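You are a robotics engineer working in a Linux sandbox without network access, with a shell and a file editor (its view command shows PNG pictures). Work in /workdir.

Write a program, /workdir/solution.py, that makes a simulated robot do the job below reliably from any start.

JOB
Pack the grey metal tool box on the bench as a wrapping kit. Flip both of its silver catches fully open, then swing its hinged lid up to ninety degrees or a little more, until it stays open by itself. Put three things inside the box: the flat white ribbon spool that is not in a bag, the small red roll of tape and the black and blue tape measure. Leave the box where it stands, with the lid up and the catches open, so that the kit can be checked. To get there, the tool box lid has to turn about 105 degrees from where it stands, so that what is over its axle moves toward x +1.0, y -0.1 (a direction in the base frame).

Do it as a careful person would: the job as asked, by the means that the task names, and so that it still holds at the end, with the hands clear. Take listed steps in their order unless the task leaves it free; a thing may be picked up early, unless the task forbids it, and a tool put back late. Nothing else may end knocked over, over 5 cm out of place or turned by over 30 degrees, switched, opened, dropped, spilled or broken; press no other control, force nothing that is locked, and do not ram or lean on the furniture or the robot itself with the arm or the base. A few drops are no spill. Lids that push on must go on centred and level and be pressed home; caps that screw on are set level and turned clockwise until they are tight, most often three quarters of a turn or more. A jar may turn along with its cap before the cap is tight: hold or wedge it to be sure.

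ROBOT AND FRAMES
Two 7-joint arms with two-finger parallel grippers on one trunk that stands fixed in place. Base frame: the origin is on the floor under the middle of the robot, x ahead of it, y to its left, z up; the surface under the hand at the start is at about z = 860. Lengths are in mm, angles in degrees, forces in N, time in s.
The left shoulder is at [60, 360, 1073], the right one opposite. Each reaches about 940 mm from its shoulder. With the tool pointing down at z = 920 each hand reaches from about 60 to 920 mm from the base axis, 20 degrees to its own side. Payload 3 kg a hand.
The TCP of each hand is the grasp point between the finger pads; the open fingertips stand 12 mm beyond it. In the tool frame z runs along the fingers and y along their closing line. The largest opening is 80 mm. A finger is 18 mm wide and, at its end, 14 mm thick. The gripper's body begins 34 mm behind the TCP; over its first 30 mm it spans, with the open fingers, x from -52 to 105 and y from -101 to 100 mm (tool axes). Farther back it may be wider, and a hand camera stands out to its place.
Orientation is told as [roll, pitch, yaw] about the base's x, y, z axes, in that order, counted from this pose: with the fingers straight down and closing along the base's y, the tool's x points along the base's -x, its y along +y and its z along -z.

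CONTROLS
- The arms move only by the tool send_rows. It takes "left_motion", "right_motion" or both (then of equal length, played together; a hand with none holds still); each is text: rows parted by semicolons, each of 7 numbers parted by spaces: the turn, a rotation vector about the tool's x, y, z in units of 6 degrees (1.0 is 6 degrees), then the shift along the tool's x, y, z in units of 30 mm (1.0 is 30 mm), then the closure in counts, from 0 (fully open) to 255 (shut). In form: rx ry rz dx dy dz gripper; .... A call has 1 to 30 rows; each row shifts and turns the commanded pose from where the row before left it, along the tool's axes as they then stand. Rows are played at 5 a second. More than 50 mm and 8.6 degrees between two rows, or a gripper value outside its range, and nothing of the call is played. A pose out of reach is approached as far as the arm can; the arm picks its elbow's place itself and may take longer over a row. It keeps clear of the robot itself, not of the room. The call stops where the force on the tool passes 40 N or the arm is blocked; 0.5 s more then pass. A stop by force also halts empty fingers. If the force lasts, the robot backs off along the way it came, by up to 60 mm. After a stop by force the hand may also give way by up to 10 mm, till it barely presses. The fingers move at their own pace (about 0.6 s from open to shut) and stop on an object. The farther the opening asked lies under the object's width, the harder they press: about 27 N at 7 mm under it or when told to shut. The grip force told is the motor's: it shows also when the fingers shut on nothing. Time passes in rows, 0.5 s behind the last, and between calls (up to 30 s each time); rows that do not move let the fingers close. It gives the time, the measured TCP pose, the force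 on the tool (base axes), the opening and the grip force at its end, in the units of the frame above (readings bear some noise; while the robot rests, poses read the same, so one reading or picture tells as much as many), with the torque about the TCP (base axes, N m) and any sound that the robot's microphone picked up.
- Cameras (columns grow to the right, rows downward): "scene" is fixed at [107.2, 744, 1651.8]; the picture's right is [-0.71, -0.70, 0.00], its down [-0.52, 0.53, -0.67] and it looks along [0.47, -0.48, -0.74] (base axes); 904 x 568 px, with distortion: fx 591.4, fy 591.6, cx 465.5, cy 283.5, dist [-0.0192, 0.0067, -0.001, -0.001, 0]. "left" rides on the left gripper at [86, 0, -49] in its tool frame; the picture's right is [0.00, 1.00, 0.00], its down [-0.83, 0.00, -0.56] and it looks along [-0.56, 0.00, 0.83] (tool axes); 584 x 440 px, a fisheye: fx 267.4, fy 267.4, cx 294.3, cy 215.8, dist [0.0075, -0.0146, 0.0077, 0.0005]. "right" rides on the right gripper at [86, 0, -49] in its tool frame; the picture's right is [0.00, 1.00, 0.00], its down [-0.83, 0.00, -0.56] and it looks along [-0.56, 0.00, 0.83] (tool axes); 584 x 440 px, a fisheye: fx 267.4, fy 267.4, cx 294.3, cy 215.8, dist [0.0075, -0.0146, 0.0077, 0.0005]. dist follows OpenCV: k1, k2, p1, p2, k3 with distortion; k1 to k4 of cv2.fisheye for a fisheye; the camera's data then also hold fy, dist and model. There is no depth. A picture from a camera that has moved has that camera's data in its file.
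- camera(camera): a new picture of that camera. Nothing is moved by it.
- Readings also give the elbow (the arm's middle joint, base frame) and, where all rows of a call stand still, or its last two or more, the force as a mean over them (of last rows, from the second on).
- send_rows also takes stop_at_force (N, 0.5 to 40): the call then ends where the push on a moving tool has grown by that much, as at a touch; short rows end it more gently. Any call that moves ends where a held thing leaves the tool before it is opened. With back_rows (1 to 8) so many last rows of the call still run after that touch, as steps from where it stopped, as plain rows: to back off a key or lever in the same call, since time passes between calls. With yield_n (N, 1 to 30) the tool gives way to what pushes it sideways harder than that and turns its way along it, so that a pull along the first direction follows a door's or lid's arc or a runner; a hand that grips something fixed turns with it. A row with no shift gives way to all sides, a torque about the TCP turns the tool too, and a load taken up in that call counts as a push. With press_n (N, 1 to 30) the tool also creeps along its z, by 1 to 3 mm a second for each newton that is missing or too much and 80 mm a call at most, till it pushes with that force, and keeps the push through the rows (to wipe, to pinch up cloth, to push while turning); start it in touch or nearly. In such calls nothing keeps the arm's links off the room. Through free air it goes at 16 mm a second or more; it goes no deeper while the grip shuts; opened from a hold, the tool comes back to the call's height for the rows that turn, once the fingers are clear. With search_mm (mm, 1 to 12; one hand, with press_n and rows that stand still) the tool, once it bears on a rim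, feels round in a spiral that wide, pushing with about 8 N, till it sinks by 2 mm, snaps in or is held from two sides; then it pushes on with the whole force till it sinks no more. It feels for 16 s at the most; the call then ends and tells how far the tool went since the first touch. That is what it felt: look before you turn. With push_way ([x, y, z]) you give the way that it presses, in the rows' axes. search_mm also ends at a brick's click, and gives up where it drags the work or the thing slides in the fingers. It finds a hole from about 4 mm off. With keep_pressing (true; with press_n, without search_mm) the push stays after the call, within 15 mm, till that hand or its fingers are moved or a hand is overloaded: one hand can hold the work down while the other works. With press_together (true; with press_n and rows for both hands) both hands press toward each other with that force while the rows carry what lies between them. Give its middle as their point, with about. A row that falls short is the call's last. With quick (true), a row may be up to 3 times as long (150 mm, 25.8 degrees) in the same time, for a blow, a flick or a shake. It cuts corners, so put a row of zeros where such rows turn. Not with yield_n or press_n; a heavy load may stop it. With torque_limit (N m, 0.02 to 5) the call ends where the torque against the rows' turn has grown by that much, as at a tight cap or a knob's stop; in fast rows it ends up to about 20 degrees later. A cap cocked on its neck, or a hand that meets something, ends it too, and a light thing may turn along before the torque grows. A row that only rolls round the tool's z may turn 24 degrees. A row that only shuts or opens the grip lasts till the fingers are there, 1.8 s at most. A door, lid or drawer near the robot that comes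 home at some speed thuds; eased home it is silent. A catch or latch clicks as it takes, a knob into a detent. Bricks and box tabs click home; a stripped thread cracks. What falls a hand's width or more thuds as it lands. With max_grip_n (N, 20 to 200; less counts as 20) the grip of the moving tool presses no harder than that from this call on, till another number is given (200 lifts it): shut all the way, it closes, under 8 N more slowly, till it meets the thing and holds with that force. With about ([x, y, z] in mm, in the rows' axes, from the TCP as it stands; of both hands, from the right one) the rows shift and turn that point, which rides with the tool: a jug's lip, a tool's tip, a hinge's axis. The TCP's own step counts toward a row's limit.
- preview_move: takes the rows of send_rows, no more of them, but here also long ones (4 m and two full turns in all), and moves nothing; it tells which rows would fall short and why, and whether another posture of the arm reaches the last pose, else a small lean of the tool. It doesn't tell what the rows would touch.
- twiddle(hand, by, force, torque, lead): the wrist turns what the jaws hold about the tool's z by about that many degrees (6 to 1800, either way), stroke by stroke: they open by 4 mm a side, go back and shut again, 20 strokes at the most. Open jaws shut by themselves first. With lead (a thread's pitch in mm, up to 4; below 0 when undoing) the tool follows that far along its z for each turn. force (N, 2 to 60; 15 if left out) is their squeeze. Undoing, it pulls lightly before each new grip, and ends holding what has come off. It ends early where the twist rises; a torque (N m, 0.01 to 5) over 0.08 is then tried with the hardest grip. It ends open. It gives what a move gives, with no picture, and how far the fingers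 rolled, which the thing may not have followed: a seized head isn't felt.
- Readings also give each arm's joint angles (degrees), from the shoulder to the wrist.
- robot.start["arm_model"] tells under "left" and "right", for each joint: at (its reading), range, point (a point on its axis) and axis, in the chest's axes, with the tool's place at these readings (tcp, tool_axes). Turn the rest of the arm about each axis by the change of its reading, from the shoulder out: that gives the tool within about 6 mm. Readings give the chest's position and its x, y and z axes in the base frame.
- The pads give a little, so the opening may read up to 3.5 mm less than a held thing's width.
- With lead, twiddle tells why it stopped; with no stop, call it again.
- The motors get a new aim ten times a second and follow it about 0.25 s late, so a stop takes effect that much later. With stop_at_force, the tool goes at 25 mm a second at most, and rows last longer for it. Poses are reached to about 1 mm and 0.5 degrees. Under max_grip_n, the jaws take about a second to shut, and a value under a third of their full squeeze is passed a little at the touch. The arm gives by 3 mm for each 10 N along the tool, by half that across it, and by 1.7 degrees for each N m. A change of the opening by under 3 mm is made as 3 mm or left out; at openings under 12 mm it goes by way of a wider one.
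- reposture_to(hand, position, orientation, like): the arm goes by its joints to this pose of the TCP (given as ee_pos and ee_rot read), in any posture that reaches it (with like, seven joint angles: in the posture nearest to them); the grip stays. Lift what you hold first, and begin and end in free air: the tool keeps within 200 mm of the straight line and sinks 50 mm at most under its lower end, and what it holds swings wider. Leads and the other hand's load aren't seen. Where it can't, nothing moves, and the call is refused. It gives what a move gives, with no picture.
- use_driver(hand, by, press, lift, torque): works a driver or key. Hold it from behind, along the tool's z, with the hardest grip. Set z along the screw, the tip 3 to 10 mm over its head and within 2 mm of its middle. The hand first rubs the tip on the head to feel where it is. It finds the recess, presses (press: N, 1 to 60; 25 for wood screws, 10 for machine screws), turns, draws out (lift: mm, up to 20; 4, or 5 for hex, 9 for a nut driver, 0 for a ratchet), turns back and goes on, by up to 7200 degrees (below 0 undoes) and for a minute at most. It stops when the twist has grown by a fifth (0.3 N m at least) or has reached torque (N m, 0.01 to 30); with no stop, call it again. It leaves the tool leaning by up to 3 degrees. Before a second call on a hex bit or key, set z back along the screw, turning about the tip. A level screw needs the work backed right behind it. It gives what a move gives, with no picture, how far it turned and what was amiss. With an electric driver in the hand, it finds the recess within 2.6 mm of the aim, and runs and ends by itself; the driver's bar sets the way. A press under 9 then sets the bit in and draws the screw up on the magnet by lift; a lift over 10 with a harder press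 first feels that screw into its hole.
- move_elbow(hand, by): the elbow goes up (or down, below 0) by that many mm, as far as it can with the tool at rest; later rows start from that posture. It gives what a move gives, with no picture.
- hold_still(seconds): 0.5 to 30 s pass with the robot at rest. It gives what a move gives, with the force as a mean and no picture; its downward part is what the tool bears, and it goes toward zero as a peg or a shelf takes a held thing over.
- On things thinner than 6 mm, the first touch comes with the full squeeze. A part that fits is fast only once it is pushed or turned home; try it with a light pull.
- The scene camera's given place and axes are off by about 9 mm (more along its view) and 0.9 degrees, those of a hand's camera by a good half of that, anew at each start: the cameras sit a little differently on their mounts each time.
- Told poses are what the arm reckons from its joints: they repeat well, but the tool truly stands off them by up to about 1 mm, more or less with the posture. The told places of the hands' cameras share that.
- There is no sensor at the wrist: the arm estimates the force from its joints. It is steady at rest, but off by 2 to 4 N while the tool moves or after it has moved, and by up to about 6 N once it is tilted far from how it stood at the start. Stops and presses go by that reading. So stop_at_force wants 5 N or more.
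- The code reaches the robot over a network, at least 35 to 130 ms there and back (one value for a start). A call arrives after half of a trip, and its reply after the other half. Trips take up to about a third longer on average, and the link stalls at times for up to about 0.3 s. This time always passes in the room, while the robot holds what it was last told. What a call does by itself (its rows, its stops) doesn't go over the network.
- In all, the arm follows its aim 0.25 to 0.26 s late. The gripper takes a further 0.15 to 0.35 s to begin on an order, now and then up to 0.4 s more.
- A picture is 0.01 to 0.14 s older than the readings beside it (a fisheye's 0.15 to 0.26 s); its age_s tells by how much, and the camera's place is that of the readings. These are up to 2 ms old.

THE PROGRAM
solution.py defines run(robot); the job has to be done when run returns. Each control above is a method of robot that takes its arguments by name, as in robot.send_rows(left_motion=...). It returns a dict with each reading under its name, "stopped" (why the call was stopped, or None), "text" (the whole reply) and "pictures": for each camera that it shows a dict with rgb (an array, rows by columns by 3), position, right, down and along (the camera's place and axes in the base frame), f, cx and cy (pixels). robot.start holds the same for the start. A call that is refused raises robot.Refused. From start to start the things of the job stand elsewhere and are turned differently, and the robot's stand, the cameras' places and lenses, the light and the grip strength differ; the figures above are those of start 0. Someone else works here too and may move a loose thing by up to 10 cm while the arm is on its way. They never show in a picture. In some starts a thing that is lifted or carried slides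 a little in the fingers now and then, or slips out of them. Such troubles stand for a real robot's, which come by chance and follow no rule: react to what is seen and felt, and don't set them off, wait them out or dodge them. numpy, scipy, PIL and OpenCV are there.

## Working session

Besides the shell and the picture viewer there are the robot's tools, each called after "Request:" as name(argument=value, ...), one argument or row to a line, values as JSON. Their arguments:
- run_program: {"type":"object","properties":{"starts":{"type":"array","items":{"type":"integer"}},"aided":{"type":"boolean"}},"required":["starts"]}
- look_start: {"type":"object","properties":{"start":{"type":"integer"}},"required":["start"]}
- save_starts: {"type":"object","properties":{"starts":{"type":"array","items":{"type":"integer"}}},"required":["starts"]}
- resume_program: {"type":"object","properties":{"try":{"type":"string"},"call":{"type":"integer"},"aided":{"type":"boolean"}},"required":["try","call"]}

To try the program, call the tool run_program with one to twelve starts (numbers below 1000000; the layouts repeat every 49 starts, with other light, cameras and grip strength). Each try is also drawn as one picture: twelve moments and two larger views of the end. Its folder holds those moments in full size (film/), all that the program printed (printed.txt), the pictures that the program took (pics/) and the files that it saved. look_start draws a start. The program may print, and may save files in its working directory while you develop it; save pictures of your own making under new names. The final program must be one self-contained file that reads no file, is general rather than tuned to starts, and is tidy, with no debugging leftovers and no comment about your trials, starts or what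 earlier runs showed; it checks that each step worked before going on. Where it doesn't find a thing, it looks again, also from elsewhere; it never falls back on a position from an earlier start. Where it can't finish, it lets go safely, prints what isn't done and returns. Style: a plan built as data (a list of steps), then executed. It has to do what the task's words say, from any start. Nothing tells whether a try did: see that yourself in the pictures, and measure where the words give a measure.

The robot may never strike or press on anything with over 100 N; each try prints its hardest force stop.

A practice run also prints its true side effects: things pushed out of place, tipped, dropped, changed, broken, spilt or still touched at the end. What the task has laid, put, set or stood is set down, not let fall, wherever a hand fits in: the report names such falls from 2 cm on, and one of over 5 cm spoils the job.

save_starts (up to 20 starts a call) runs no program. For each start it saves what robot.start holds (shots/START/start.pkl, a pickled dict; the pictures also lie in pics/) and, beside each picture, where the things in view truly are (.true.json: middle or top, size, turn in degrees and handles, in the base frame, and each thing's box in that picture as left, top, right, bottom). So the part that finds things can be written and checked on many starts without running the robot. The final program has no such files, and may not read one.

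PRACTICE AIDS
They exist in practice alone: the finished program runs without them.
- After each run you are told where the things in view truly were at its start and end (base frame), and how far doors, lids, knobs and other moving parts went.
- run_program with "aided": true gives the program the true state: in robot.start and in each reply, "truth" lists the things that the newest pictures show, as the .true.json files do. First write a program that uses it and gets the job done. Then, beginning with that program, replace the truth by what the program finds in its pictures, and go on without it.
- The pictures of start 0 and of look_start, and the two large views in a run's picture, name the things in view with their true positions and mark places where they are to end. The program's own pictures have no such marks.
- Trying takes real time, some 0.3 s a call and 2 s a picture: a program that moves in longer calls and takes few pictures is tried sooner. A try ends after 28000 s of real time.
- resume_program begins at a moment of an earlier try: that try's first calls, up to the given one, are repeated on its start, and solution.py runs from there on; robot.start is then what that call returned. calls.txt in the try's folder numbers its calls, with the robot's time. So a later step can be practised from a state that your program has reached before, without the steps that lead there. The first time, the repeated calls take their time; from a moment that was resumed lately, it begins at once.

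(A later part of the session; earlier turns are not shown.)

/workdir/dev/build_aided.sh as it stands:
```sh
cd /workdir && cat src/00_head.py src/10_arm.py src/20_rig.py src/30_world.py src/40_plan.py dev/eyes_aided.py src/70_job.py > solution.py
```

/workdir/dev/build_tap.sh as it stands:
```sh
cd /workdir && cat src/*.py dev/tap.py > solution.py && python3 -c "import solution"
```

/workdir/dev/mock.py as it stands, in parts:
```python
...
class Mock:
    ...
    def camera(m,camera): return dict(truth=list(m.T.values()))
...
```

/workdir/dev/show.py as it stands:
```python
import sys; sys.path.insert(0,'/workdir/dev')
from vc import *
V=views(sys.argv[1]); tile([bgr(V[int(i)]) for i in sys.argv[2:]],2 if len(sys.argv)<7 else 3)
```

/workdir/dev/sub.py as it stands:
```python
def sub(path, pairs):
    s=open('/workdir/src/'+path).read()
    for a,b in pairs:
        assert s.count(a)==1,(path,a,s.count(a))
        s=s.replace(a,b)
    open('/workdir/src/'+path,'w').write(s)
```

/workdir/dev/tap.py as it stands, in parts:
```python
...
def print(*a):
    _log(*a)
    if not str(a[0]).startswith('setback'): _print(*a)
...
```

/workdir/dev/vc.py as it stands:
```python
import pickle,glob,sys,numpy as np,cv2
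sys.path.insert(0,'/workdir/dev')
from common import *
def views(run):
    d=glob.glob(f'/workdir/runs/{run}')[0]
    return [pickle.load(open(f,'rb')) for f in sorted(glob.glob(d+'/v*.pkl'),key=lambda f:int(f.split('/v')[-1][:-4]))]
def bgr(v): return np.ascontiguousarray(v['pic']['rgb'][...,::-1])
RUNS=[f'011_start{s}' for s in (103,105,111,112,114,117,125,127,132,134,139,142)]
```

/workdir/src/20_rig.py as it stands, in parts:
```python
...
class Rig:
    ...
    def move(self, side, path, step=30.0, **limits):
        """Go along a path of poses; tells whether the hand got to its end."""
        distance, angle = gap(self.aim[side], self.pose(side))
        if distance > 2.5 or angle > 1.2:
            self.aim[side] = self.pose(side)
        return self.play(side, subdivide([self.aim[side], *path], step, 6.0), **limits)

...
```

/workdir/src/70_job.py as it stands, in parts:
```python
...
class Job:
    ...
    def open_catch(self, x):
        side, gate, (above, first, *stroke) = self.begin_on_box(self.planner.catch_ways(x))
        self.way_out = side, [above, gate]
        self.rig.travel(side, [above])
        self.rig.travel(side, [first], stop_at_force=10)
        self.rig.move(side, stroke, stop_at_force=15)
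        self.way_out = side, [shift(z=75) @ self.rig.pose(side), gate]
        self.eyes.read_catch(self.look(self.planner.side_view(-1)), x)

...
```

Request:
run_program(
  starts=[212,213,214,215,216],
  aided=true,
)

```text
start 212: the program ran to its end; ended at 503 s after 217 calls; force stops 0; side effects: ribbon spool was dropped, not set down; spare measure was dropped, not set down; insulating tape was dropped, not set down; picture: runs/017_start212/film.png
truly, at the start (base frame, mm): left tool box catch middle [399.0, -252.0, 980.0], turned to 0.0 degrees (shut 0.0, open 80.0); right tool box catch middle [440.0, -488.0, 980.0], turned to 0.0 degrees (shut 0.0, open 80.0); tool box lid middle [523.0, -358.0, 1000.0], turned to -0.0 degrees (shut 0.0, open 105.0); ribbon spool middle [877.0, 297.0, 872.0], turned -90.0 degrees; insulating tape middle [430.0, 400.0, 869.0], turned 104.0 degrees; tool box middle [523.0, -358.0, 920.0], turned -80.0 degrees; tape measure middle [296.0, 102.0, 893.0], turned 74.0 degrees; barcode scanner trigger middle [819.0, -528.0, 985.0], turned to -0.0 degrees (shut 0.0, open 12.0); barcode scanner middle [830.0, -560.0, 956.0], turned -160.0 degrees; parcel scale middle [620.0, -660.0, 869.0], turned -90.0 degrees; parcel scale tare button middle [534.0, -715.0, 879.0], slid to -0.0 (shut 0.0, open 2.0)
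truly, at the end (base frame, mm): left tool box catch middle [397.0, -239.0, 959.0], turned to 80.0 degrees (shut 0.0, open 80.0); right tool box catch middle [438.0, -475.0, 959.0], turned to 80.0 degrees (shut 0.0, open 80.0); tool box lid middle [664.0, -333.0, 1069.0], turned to 105.0 degrees (shut 0.0, open 105.0); ribbon spool middle [497.0, -253.0, 876.0], turned -51.0 degrees; tool box top [523.0, -358.0, 864.0], turned -80.0 degrees; insulating tape middle [553.0, -429.0, 873.0], turned 28.0 degrees; tool box middle [523.0, -358.0, 920.0], turned -80.0 degrees; tape measure middle [508.0, -359.0, 897.0], turned -170.0 degrees
truly, parts that move: left tool box catch turns from 0 (shut) to 80 (open) degrees: 0 at the start, 0 to 80 on the way, 80 at the end; right tool box catch turns from 0 (shut) to 80 (open) degrees: 0 at the start, 0 to 80 on the way, 80 at the end; tool box lid turns from 0 (shut) to 105 (open) degrees: -0 at the start, -0 to 105 on the way, 105 at the end; barcode scanner trigger turns from 0 (shut) to 12 (open) degrees: -0 at the start, -0 to -0 on the way, -0 at the end; parcel scale tare button slides from 0 (shut) to 2 (open) mm: -0 at the start, -0 to -0 on the way, -0 at the end; right carton flap turns from 0 (shut) to 190 (open) degrees: -0 at the start, -0 to -0 on the way, -0 at the end; terminal void key slides from 0 (shut) to 2 (open) mm: -0 at the start, -0 to -0 on the way, -0 at the end; clamshell lid turns from 0 (shut) to 170 (open) degrees: -0 at the start, -0 to -0 on the way, -0 at the end
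the kit is packed

start 213: the program ran to its end; ended at 497 s after 210 calls; force stops 0; side effects: ribbon spool was dropped, not set down; insulating tape was dropped, not set down; spare measure was dropped, not set down; picture: runs/017_start213/film.png
truly, at the start (base frame, mm): left tool box catch middle [417.0, -198.0, 980.0], turned to 0.0 degrees (shut 0.0, open 80.0); right tool box catch middle [517.0, -416.0, 980.0], turned to 0.0 degrees (shut 0.0, open 80.0); tool box lid middle [564.0, -269.0, 1000.0], turned to -0.0 degrees (shut 0.0, open 105.0); ribbon spool middle [927.0, 347.0, 872.0], turned -90.0 degrees; insulating tape middle [463.0, 263.0, 869.0], turned 128.0 degrees; tool box middle [564.0, -269.0, 920.0], turned -65.0 degrees; tape measure middle [423.0, 161.0, 893.0], turned 135.0 degrees; small white box middle [698.0, 83.0, 890.0], turned -81.0 degrees
truly, at the end (base frame, mm): left tool box catch middle [411.0, -187.0, 959.0], turned to 80.0 degrees (shut 0.0, open 80.0); right tool box catch middle [512.0, -405.0, 959.0], turned to 80.0 degrees (shut 0.0, open 80.0); tool box lid middle [694.0, -209.0, 1069.0], turned to 105.0 degrees (shut 0.0, open 105.0); ribbon spool middle [621.0, -363.0, 876.0], turned 91.0 degrees; tool box top [564.0, -269.0, 864.0], turned -65.0 degrees; insulating tape middle [505.0, -212.0, 873.0], turned -163.0 degrees; tool box middle [564.0, -269.0, 920.0], turned -65.0 degrees; tape measure middle [549.0, -278.0, 897.0], turned 17.0 degrees
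truly, parts that move: left tool box catch turns from 0 (shut) to 80 (open) degrees: 0 at the start, 0 to 80 on the way, 80 at the end; right tool box catch turns from 0 (shut) to 80 (open) degrees: 0 at the start, 0 to 80 on the way, 80 at the end; tool box lid turns from 0 (shut) to 105 (open) degrees: -0 at the start, -0 to 105 on the way, 105 at the end; barcode scanner trigger turns from 0 (shut) to 12 (open) degrees: -0 at the start, -0 to -0 on the way, -0 at the end; right carton flap turns from 0 (shut) to 190 (open) degrees: -0 at the start, -0 to -0 on the way, -0 at the end; left carton flap turns from 0 (shut) to 190 (open) degrees: -0 at the start, -0 to -0 on the way, -0 at the end; parcel scale tare button slides from 0 (shut) to 2 (open) mm: -0 at the start, -0 to -0 on the way, -0 at the end; terminal void key slides from 0 (shut) to 2 (open) mm: -0 at the start, -0 to -0 on the way, -0 at the end
the kit is packed

start 214: the program ran to its end; ended at 476 s after 208 calls; force stops 1, the hardest at 40 N; side effects: spare measure was dropped, not set down; ribbon spool was dropped, not set down; insulating tape was dropped, not set down; picture: runs/017_start214/film.png
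truly, at the start (base frame, mm): left tool box catch middle [431.0, -168.0, 980.0], turned to 0.0 degrees (shut 0.0, open 80.0); right tool box catch middle [465.0, -406.0, 980.0], turned to 0.0 degrees (shut 0.0, open 80.0); tool box lid middle [552.0, -278.0, 1000.0], turned to -0.0 degrees (shut 0.0, open 105.0); ribbon spool middle [877.0, 347.0, 872.0], turned -90.0 degrees; insulating tape middle [407.0, 135.0, 869.0], turned 88.0 degrees; tool box middle [552.0, -278.0, 920.0], turned -82.0 degrees; tape measure middle [267.0, 43.0, 893.0], turned -53.0 degrees; barcode scanner trigger middle [818.0, -479.0, 985.0], turned to -0.0 degrees (shut 0.0, open 12.0); small white box middle [648.0, 83.0, 890.0], turned -81.0 degrees; barcode scanner middle [830.0, -510.0, 956.0], turned -160.0 degrees
truly, at the end (base frame, mm): left tool box catch middle [429.0, -155.0, 959.0], turned to 80.0 degrees (shut 0.0, open 80.0); right tool box catch middle [463.0, -393.0, 959.0], turned to 80.0 degrees (shut 0.0, open 80.0); tool box lid middle [694.0, -258.0, 1069.0], turned to 105.0 degrees (shut 0.0, open 105.0); ribbon spool middle [529.0, -170.0, 876.0], turned 37.0 degrees; tool box top [552.0, -278.0, 864.0], turned -82.0 degrees; insulating tape middle [584.0, -348.0, 873.0], turned 104.0 degrees; tool box middle [552.0, -278.0, 920.0], turned -82.0 degrees; tape measure middle [539.0, -278.0, 897.0], turned 6.0 degrees
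truly, parts that move: left tool box catch turns from 0 (shut) to 80 (open) degrees: 0 at the start, 0 to 80 on the way, 80 at the end; right tool box catch turns from 0 (shut) to 80 (open) degrees: 0 at the start, 0 to 80 on the way, 80 at the end; tool box lid turns from 0 (shut) to 105 (open) degrees: -0 at the start, -0 to 105 on the way, 105 at the end; barcode scanner trigger turns from 0 (shut) to 12 (open) degrees: -0 at the start, -0 to -0 on the way, -0 at the end; right carton flap turns from 0 (shut) to 190 (open) degrees: -0 at the start, -0 to -0 on the way, -0 at the end; left carton flap turns from 0 (shut) to 190 (open) degrees: -0 at the start, -0 to -0 on the way, -0 at the end; parcel scale tare button slides from 0 (shut) to 2 (open) mm: -0 at the start, -0 to -0 on the way, -0 at the end; terminal void key slides from 0 (shut) to 2 (open) mm: -0 at the start, -0 to -0 on the way, -0 at the end
the kit is packed

start 215: the program ran to its end; ended at 545 s after 240 calls; force stops 0; side effects: white box was pushed out of place; insulating tape was dropped, not set down; ribbon spool was dropped, not set down; spare measure was dropped, not set down; picture: runs/017_start215/film.png
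truly, at the start (base frame, mm): left tool box catch middle [853.0, -104.0, 980.0], turned to 0.0 degrees (shut 0.0, open 80.0); right tool box catch middle [613.0, -102.0, 980.0], turned to 0.0 degrees (shut 0.0, open 80.0); tool box lid middle [726.0, -207.0, 1000.0], turned to -0.0 degrees (shut 0.0, open 105.0); ribbon spool middle [927.0, 447.0, 872.0], turned -90.0 degrees; insulating tape middle [333.0, 491.0, 869.0], turned 115.0 degrees; tool box middle [726.0, -207.0, 920.0], turned 180.0 degrees; tape measure middle [341.0, 252.0, 893.0], turned 173.0 degrees; small white box middle [698.0, 184.0, 890.0], turned -81.0 degrees; bagged tool handle middle [648.0, 322.0, 871.0], turned -54.0 degrees; bagged spoon middle [685.0, 451.0, 867.0], turned -70.0 degrees; bagged strap middle [799.0, 372.0, 869.0], turned -78.0 degrees
truly, at the end (base frame, mm): left tool box catch middle [865.0, -103.0, 959.0], turned to 80.0 degrees (shut 0.0, open 80.0); right tool box catch middle [625.0, -102.0, 959.0], turned to 80.0 degrees (shut 0.0, open 80.0); tool box lid middle [725.0, -350.0, 1069.0], turned to 105.0 degrees (shut 0.0, open 105.0); ribbon spool middle [835.0, -197.0, 876.0], turned -176.0 degrees; tool box top [726.0, -207.0, 864.0], turned 180.0 degrees; insulating tape middle [651.0, -175.0, 873.0], turned 15.0 degrees; tool box middle [726.0, -207.0, 920.0], turned 180.0 degrees; tape measure middle [706.0, -238.0, 880.0], turned 90.0 degrees
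truly, parts that move: left tool box catch turns from 0 (shut) to 80 (open) degrees: 0 at the start, 0 to 80 on the way, 80 at the end; right tool box catch turns from 0 (shut) to 80 (open) degrees: 0 at the start, 0 to 80 on the way, 80 at the end; tool box lid turns from 0 (shut) to 105 (open) degrees: -0 at the start, -0 to 105 on the way, 105 at the end; parcel scale tare button slides from 0 (shut) to 2 (open) mm: -0 at the start, -0 to -0 on the way, -0 at the end; barcode scanner trigger turns from 0 (shut) to 12 (open) degrees: -0 at the start, -0 to -0 on the way, -0 at the end; right carton flap turns from 0 (shut) to 190 (open) degrees: -0 at the start, -0 to -0 on the way, -0 at the end; left carton flap turns from 0 (shut) to 190 (open) degrees: -0 at the start, -0 to -0 on the way, -0 at the end; clamshell lid turns from 0 (shut) to 170 (open) degrees: -0 at the start, -0 to -0 on the way, -0 at the end
the kit is packed

start 216: the program ran to its end; ended at 600 s after 256 calls; force stops 0; side effects: spare measure was dropped, not set down; insulating tape was dropped, not set down; ribbon spool was dropped, not set down; tape measure was let fall 32 cm into its place; picture: runs/017_start216/film.png
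truly, at the start (base frame, mm): left tool box catch middle [447.0, -360.0, 980.0], turned to 0.0 degrees (shut 0.0, open 80.0); right tool box catch middle [682.0, -310.0, 980.0], turned to 0.0 degrees (shut 0.0, open 80.0); tool box lid middle [549.0, -232.0, 1000.0], turned to -0.0 degrees (shut 0.0, open 105.0); ribbon spool middle [877.0, 397.0, 872.0], turned -90.0 degrees; insulating tape middle [333.0, 350.0, 869.0], turned 110.0 degrees; tool box middle [549.0, -232.0, 920.0], turned 12.0 degrees; tape measure middle [354.0, 9.0, 893.0], turned -96.0 degrees; barcode scanner trigger middle [818.0, -429.0, 985.0], turned to -0.0 degrees (shut 0.0, open 12.0); barcode scanner middle [830.0, -460.0, 956.0], turned -160.0 degrees; parcel scale middle [620.0, -560.0, 869.0], turned -90.0 degrees; parcel scale tare button middle [534.0, -615.0, 879.0], slid to -0.0 (shut 0.0, open 2.0)
truly, at the end (base frame, mm): left tool box catch middle [434.0, -363.0, 959.0], turned to 80.0 degrees (shut 0.0, open 80.0); right tool box catch middle [669.0, -314.0, 959.0], turned to 80.0 degrees (shut 0.0, open 80.0); tool box lid middle [519.0, -92.0, 1069.0], turned to 105.0 degrees (shut 0.0, open 105.0); ribbon spool middle [444.0, -262.0, 876.0], turned 10.0 degrees; tool box top [548.0, -232.0, 864.0], turned 12.0 degrees; insulating tape middle [622.0, -196.0, 873.0], turned 173.0 degrees; tool box middle [548.0, -232.0, 920.0], turned 12.0 degrees; tape measure middle [700.0, -240.0, 880.0], turned -54.0 degrees
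truly, parts that move: left tool box catch turns from 0 (shut) to 80 (open) degrees: 0 at the start, 0 to 80 on the way, 80 at the end; right tool box catch turns from 0 (shut) to 80 (open) degrees: 0 at the start, 0 to 80 on the way, 80 at the end; tool box lid turns from 0 (shut) to 105 (open) degrees: -0 at the start, -0 to 105 on the way, 105 at the end; barcode scanner trigger turns from 0 (shut) to 12 (open) degrees: -0 at the start, -0 to -0 on the way, -0 at the end; parcel scale tare button slides from 0 (shut) to 2 (open) mm: -0 at the start, -0 to -0 on the way, -0 at the end; right carton flap turns from 0 (shut) to 190 (open) degrees: -0 at the start, -0 to -0 on the way, -0 at the end; clamshell lid turns from 0 (shut) to 170 (open) degrees: -0 at the start, -0 to -0 on the way, -0 at the end
the kit is packed
```

```bash
cd /workdir; for s in 212 213 214 215 216; do echo == $s; grep -E "slip at|tilt|False|way_clear|setback|REFUSED|play" runs/017_start$s/log.txt | grep -v "attempt\|has slipped\|dz 1[01]\.\|dz 9\." | cut -c1-125; done; sed -n '/raise the lid/,/spool True t/p' runs/017_start215/log.txt | cut -c1-120
```

```text
== 212
  slip at [ 650.9   -7.3 1182.5]
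  v21 play right stopped in row 8 (right hand): the force on the tool changed dz 8.0
  slip at [ 378.   199.7 1187.8]
  slip at [ 363.5   43.2 1187. ]
== 213
  slip at [ 521.2 -252.7 1202.9]
  v21 play right stopped in row 7 (right hand): the force on the tool changed dz 12.8
  slip at [ 503.5  -55.3 1200.8]
  slip at [ 442.9  134.2 1187.3]
== 214
  v11 play right stopped in row 10 (right hand): the force on the tool passed dz 4.0
  slip at [ 582.5  -72.6 1180.6]
  slip at [ 424.8  118.  1185.7]
  slip at [ 389.1  -46.  1185.3]
== 215
  REFUSED 2
  REFUSED 2
  slip at [ 533.6 -159.1 1230.9]
  slip at [ 576.4 -104.3 1182.8]
  slip at [ 647.6  -66.1 1182.8]
  v35 play left stopped in row 3 (left hand): the force on the tool changed  dz 57.8
  v35 way_clear [ -31.1 -115.9    0. ]
  v37 play left stopped in row 4 (left hand): the force on the tool changed  dz 12.0
setback (pack the tape measure): the hand met something beside the tape measure
== 216
  slip at [ 684.6  324.  1191.7]
  v19 find_thing ribbon spool True [ 0.9  0.3 -8.5] sh0 s0.84 tilt 7 at [718.0, 290.0, 880.0]
  v20 follow_thing ribbon spool True [ 0.7  1.9 -8.5] sh0 s0.97 tilt 7 at [718.0, 290.0, 880.0]
  v21 follow_thing ribbon spool True [ 1.3  3.8 -8.5] sh0 s0.78 tilt 7 at [718.0, 290.0, 880.0]
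  v21 play left stopped in row 8 (left hand): the force on the tool changed  dz 7.4
  v24 play right stopped in row 4 (right hand): the force on the tool changed dz 15.9
  v27 play right stopped in row 4 (right hand): the held thing left the tool; dz -212.3
setback (pack the roll of tape): the right hand fell short of its aim (stopped in row 4 (right hand): the held thing left the
  slip at [330.3 341.8 972.7]
  slip at [ 295.5  252.6 1186. ]
  v35 play right stopped in row 7 (right hand): the held thing left the tool; dz -137.2
setback (pack the roll of tape): the right hand fell short of its aim (stopped in row 7 (right hand): the held thing left the
  slip at [ 304.1  248.4 1047.8]
  REFUSED 2
  REFUSED 2
  slip at [ 551.6 -195.7 1223.2]
  v15 attempt == raise the lid True t=140
  carry ribbon spool left cost 0.3+2.4 to [ 658.1 -209.2  881.8] lean 22
  v16 follow_thing ribbon spool True [-2.   0.3 -0.5] sh0 s1.00
  v17 follow_thing ribbon spool True [-1.5 -1.1 -0.5] sh0 s0.97
  REFUSED 2
  REFUSED 2
  slip at [ 533.6 -159.1 1230.9]
setback (pack the ribbon spool): the ribbon spool has slipped out
  v17 attempt == pack the ribbon spool False t=189
  v19 find_thing ribbon spool True [ 1.  -0.5 -0.5] sh0 s1.00
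  carry ribbon spool right cost 0.0+0.9 to [ 792.6 -198.2  880.9] lean 15
  v20 follow_thing ribbon spool True [ 0.7  0.1 -0.5] sh0 s1.00
  v21 follow_thing ribbon spool True [ 1.3 -0.9 -0.5] sh0 s1.00
  v21 play right stopped in row 8 (right hand): the force on the tool changed dz 10.0
  v22 follow_thing ribbon spool True [ 0.2 -0.2 -0.5] sh0 s0.97
  v22 attempt == pack the ribbon spool True t=247
```

```bash
cd /workdir; grep "open the" runs/017_start214/log.txt; sed -n 44,58p runs/017_start214/calls.txt | tr '\n' ';'; sed -n '/slip at \[ 647.6/,/measure True t/p' runs/017_start215/log.txt | cut -c1-110; python3 dev/show.py 017_start215 32 33 35 37 38 39
```

```text
  v10 attempt == open the first catch True t=81
  v12 attempt == open the second catch True t=104
44 89.1 s camera;45 90.7 s send_rows;46 93.1 s send_rows;47 96.2 s send_rows;48 98.3 s send_rows;49 103.7 s reposture_to;50 104.7 s hold_still;51 104.8 s camera;52 107.0 s reposture_to;53 108.0 s hold_still;54 108.1 s camera;55 110.1 s send_rows;56 111.8 s send_rows;57 113.8 s send_rows;58 115.6 s send_rows;  slip at [ 647.6  -66.1 1182.8]
setback (pack the tape measure): the tape measure has slipped out
  v31 attempt == pack the tape measure False t=390
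  v33 find_thing tape measure True [-0.8  1.6  0. ] sh1 s0.89
  carry tape measure left cost 4.5+0.0 to [440.  48. 875.] lean 0
  v34 follow_thing tape measure True [-0.3  1.2  0. ] sh1 s0.88
  v35 follow_thing tape measure True [-0.9  0.6  0. ] sh1 s0.72
  v35 play left stopped in row 3 (left hand): the force on the tool changed  dz 57.8
  v35 way_clear [ -31.1 -115.9    0. ]
  v36 follow_thing tape measure True [-0.3  1.3  0. ] sh1 s0.88
  v37 follow_thing tape measure True [-0.3  0.7  0. ] sh1 s0.85
  v37 play left stopped in row 4 (left hand): the force on the tool changed  dz 12.0
setback (pack the tape measure): the hand met something beside the tape measure
  v37 attempt == pack the tape measure False t=455
  v39 find_thing tape measure True [-2.  -0.2  0. ] sh1 s0.92
  carry tape measure right cost 0.0+8.0 to [ 705.4 -239.7  879. ] lean 0
  v40 follow_thing tape measure True [-0.2  0.1  0. ] sh1 s0.94
  v41 follow_thing tape measure True [-0.3 -0.4  0. ] sh1 s0.89
  v41 play right stopped in row 7 (right hand): the force on the tool changed dz 10.8
  v42 follow_thing tape measure True [ 1.2 10.9  0. ] sh1 s0.43
  v42 attempt == pack the tape measure True t=522
```

View /workdir/dev/m0.png

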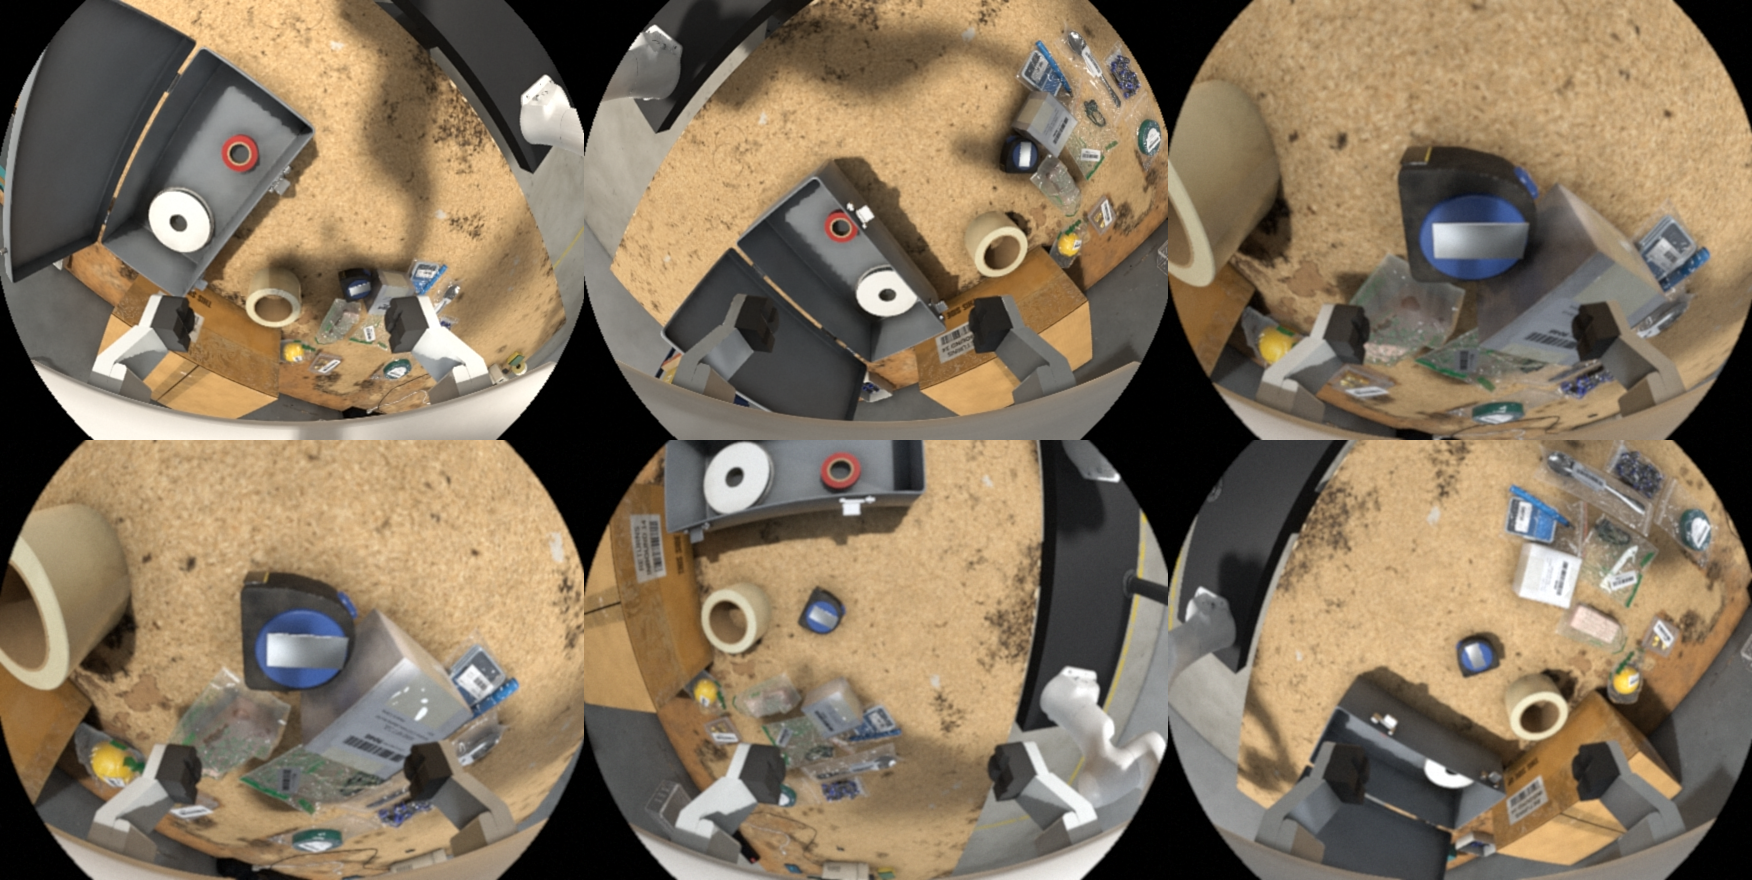

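```bash
cd /workdir; cat > solution.py <<'EOF'
def run(robot):
    print(robot.start['text'][:1500])
    for c in ('left','right'): robot.camera(camera=c)
EOF
grep -E "v(9|10|11|12) " runs/017_start214/log.txt | cut -c1-120; sed -n 9,16p runs/017_start214/hops.txt
```

```text
  v9 box_is_in_place True [-0.   0.5  0.1] s0.78
  v10 read_catch 80.0 true [80.0, 0.0]
  v10 attempt == open the first catch True t=81
  v11 box_is_in_place True [-0.1  0.3  0.2] s0.85
  v11 play right stopped in row 10 (right hand): the force on the tool passed dz 4.0
  v12 read_catch 80.0 true [80.0, 80.0]
  v12 attempt == open the second catch True t=104
right [21.8, -13.4, -7.9, 84.4, 1.8, 122.6, 15.2] [59.6, 3.4, -75.6, 79.6, -6.7, 98.4, -97.0] [55.7, 3.1, -71.4, 79.4, -7.1, 98.6, -96.6]
right [55.7, 3.1, -71.4, 79.4, -7.1, 98.6, -96.6] [-28.1, 5.0, 65.4, 100.4, 20.8, 79.5, 83.0] [-24.7, 4.6, 61.6, 100.3, 21.2, 79.7, 82.8]
right [-24.7, 4.6, 61.6, 100.3, 21.2, 79.7, 82.8] [36.7, 11.1, 9.2, 74.8, -6.0, 103.3, -25.0] [36.2, 11.3, 9.8, 74.7, -5.9, 103.4, -24.9]
right [36.2, 11.3, 9.8, 74.7, -5.9, 103.4, -24.9] [12.5, -38.2, -1.7, 137.4, -1.1, 80.8, 3.0] [12.0, -38.3, -1.4, 137.6, -0.8, 80.6, 2.7]
right [12.0, -38.3, -1.4, 137.6, -0.8, 80.6, 2.7] [0.0, 17.2, 11.4, 79.2, -3.4, 83.9, -177.0] [-0.9, 17.3, 12.6, 79.1, -4.0, 84.0, -176.5]
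right [-0.9, 17.3, 12.6, 79.1, -4.0, 84.0, -176.5] [25.4, -39.6, -4.8, 141.5, -6.3, 66.4, -165.0] [24.7, -39.5, -4.3, 141.4, -5.9, 66.4, -165.5]
right [25.5, -39.7, -4.9, 141.7, -6.4, 66.2, -164.8] [12.8, -38.2, -2.1, 137.4, -1.3, 80.8, 3.0] [12.0, -38.2, -1.4, 137.4, -1.0, 80.7, 2.7]
right [12.0, -38.2, -1.4, 137.4, -1.0, 80.7, 2.7] [-10.5, -39.1, 4.5, 141.1, 6.5, 66.4, -197.0] [-7.2, -38.9, 2.1, 141.1, 4.4, 66.3, -195.0]
```

Request:
resume_program(
  try="017_start214",
  call=47,
  aided=true,
)

```text
start 214: the program ran to its end; ended at 96 s after 2 calls; force stops 1, the hardest at 40 N; side effects: tool box catch2 is still touched; picture: runs/018_start214/film.png
truly, at the start (base frame, mm): left tool box catch middle [431.0, -168.0, 980.0], turned to 0.0 degrees (shut 0.0, open 80.0); right tool box catch middle [465.0, -406.0, 980.0], turned to 0.0 degrees (shut 0.0, open 80.0); tool box lid middle [552.0, -278.0, 1000.0], turned to -0.0 degrees (shut 0.0, open 105.0); ribbon spool middle [877.0, 347.0, 872.0], turned -90.0 degrees; insulating tape middle [407.0, 135.0, 869.0], turned 88.0 degrees; tool box middle [552.0, -278.0, 920.0], turned -82.0 degrees; tape measure middle [267.0, 43.0, 893.0], turned -53.0 degrees; barcode scanner trigger middle [818.0, -479.0, 985.0], turned to -0.0 degrees (shut 0.0, open 12.0); small white box middle [648.0, 83.0, 890.0], turned -81.0 degrees; barcode scanner middle [830.0, -510.0, 956.0], turned -160.0 degrees
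truly, at the end (base frame, mm): right tool box catch middle [463.0, -393.0, 959.0], turned to 80.0 degrees (shut 0.0, open 80.0); tool box lid middle [552.0, -278.0, 1000.0], turned to -0.0 degrees (shut 0.0, open 105.0); ribbon spool middle [877.0, 347.0, 872.0], turned -90.0 degrees; insulating tape middle [407.0, 135.0, 869.0], turned 88.0 degrees; tool box middle [552.0, -278.0, 920.0], turned -82.0 degrees; tape measure middle [267.0, 43.0, 893.0], turned -53.0 degrees; parcel scale middle [620.0, -610.0, 869.0], turned -90.0 degrees; barcode scanner trigger middle [818.0, -479.0, 985.0], turned to -0.0 degrees (shut 0.0, open 12.0); barcode scanner middle [830.0, -510.0, 956.0], turned -160.0 degrees
truly, parts that move: left tool box catch turns from 0 (shut) to 80 (open) degrees: 0 at the start, 0 to 80 on the way, 80 at the end; right tool box catch turns from 0 (shut) to 80 (open) degrees: 0 at the start, 0 to 80 on the way, 80 at the end; tool box lid turns from 0 (shut) to 105 (open) degrees: -0 at the start, -0 to -0 on the way, -0 at the end; barcode scanner trigger turns from 0 (shut) to 12 (open) degrees: -0 at the start, -0 to -0 on the way, -0 at the end; right carton flap turns from 0 (shut) to 190 (open) degrees: -0 at the start, -0 to -0 on the way, -0 at the end; left carton flap turns from 0 (shut) to 190 (open) degrees: -0 at the start, -0 to -0 on the way, -0 at the end; parcel scale tare button slides from 0 (shut) to 2 (open) mm: -0 at the start, -0 to -0 on the way, -0 at the end
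time_s: 96.2
left_ee_pos: [280.1, 850.0, 1319.9]
left_ee_rot: [0.0, 0.1, 64.9]
left_contact_force: [1.6, 0.3, -0.3]
left_torque: [0.1, 0.04, 0.09]
left_opening: 80.0
left_finger_force: 0.0
left_joint angles: [30.8, 1.3, -97.8, 81.7, 1.3, 98.5, -1.9]
left_elbow: [98.1, 432.1, 1389.0]
right_ee_pos: [439.9, -345.8, 972.8]
right_ee_rot: [0.2, 12.1, -171.4]
right_contact_force: [1.6, -2.0, 0.5]
right_torque: [-0.01, 0.25, 0.09]
right_opening: 80.0
right_finger_force: 0.1
right_joint angles: [-3.3, -25.8, 6.3, 164.8, 7.9, 29.0, -192.4]
right_elbow: [-2.9, -347.0, 1392.9]
right joints allow a turn about the tool's z of: [350.0, -70.0]
chest position: [0.1, 0.1, 1073.0]
chest axes: [[1.0, 0.0, 0.0], [0.0, 1.0, 0.0], [0.0, 0.0, 1.0]]
heard: click
stops so far: 1, the hardest at 40 N
stopped in row 10 (right hand): the force on the tool passed its limit at 40 N (the readings are from after the stop); the commanded pose is now the measured one
```

```bash
cd /workdir; cat > /tmp/e.py <<'EOF'
import sys; sys.path.insert(0,'/workdir/dev')
from sub import sub
sub('70_job.py',[('''        self.rig.move(side, stroke, stop_at_force=15)
''','''        if self.rig.move(side, stroke[:-2], stop_at_force=15):
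            self.rig.move(side, stroke[-2:], step=2, stop_at_force=15)      # ease it against its stop
''')])
EOF
python3 /tmp/e.py; sh dev/build_tap.sh
cat > dev/lg.sh <<'EOF'
# short digest of the logs of a run
for d in /workdir/runs/$1_*; do echo "== $(basename $d) catches $(grep read_catch $d/log.txt | awk '{printf "%d ",$3}') lid $(grep read_lid $d/log.txt | awk '{printf "%d ",$3}') cost $(grep carry $d/log.txt | grep -o 'cost [0-9.+]*' | cut -c6- | tr '\n' ' ')"; grep -E "slip at|tilt|False|way_clear|setback|left out|play" $d/log.txt | grep -v "attempt\|has slipped\|changed.* dz 1[012]\.\|changed.* dz [89]\." | cut -c1-${2:-125}; done
EOF
```

```text
(no output)
```

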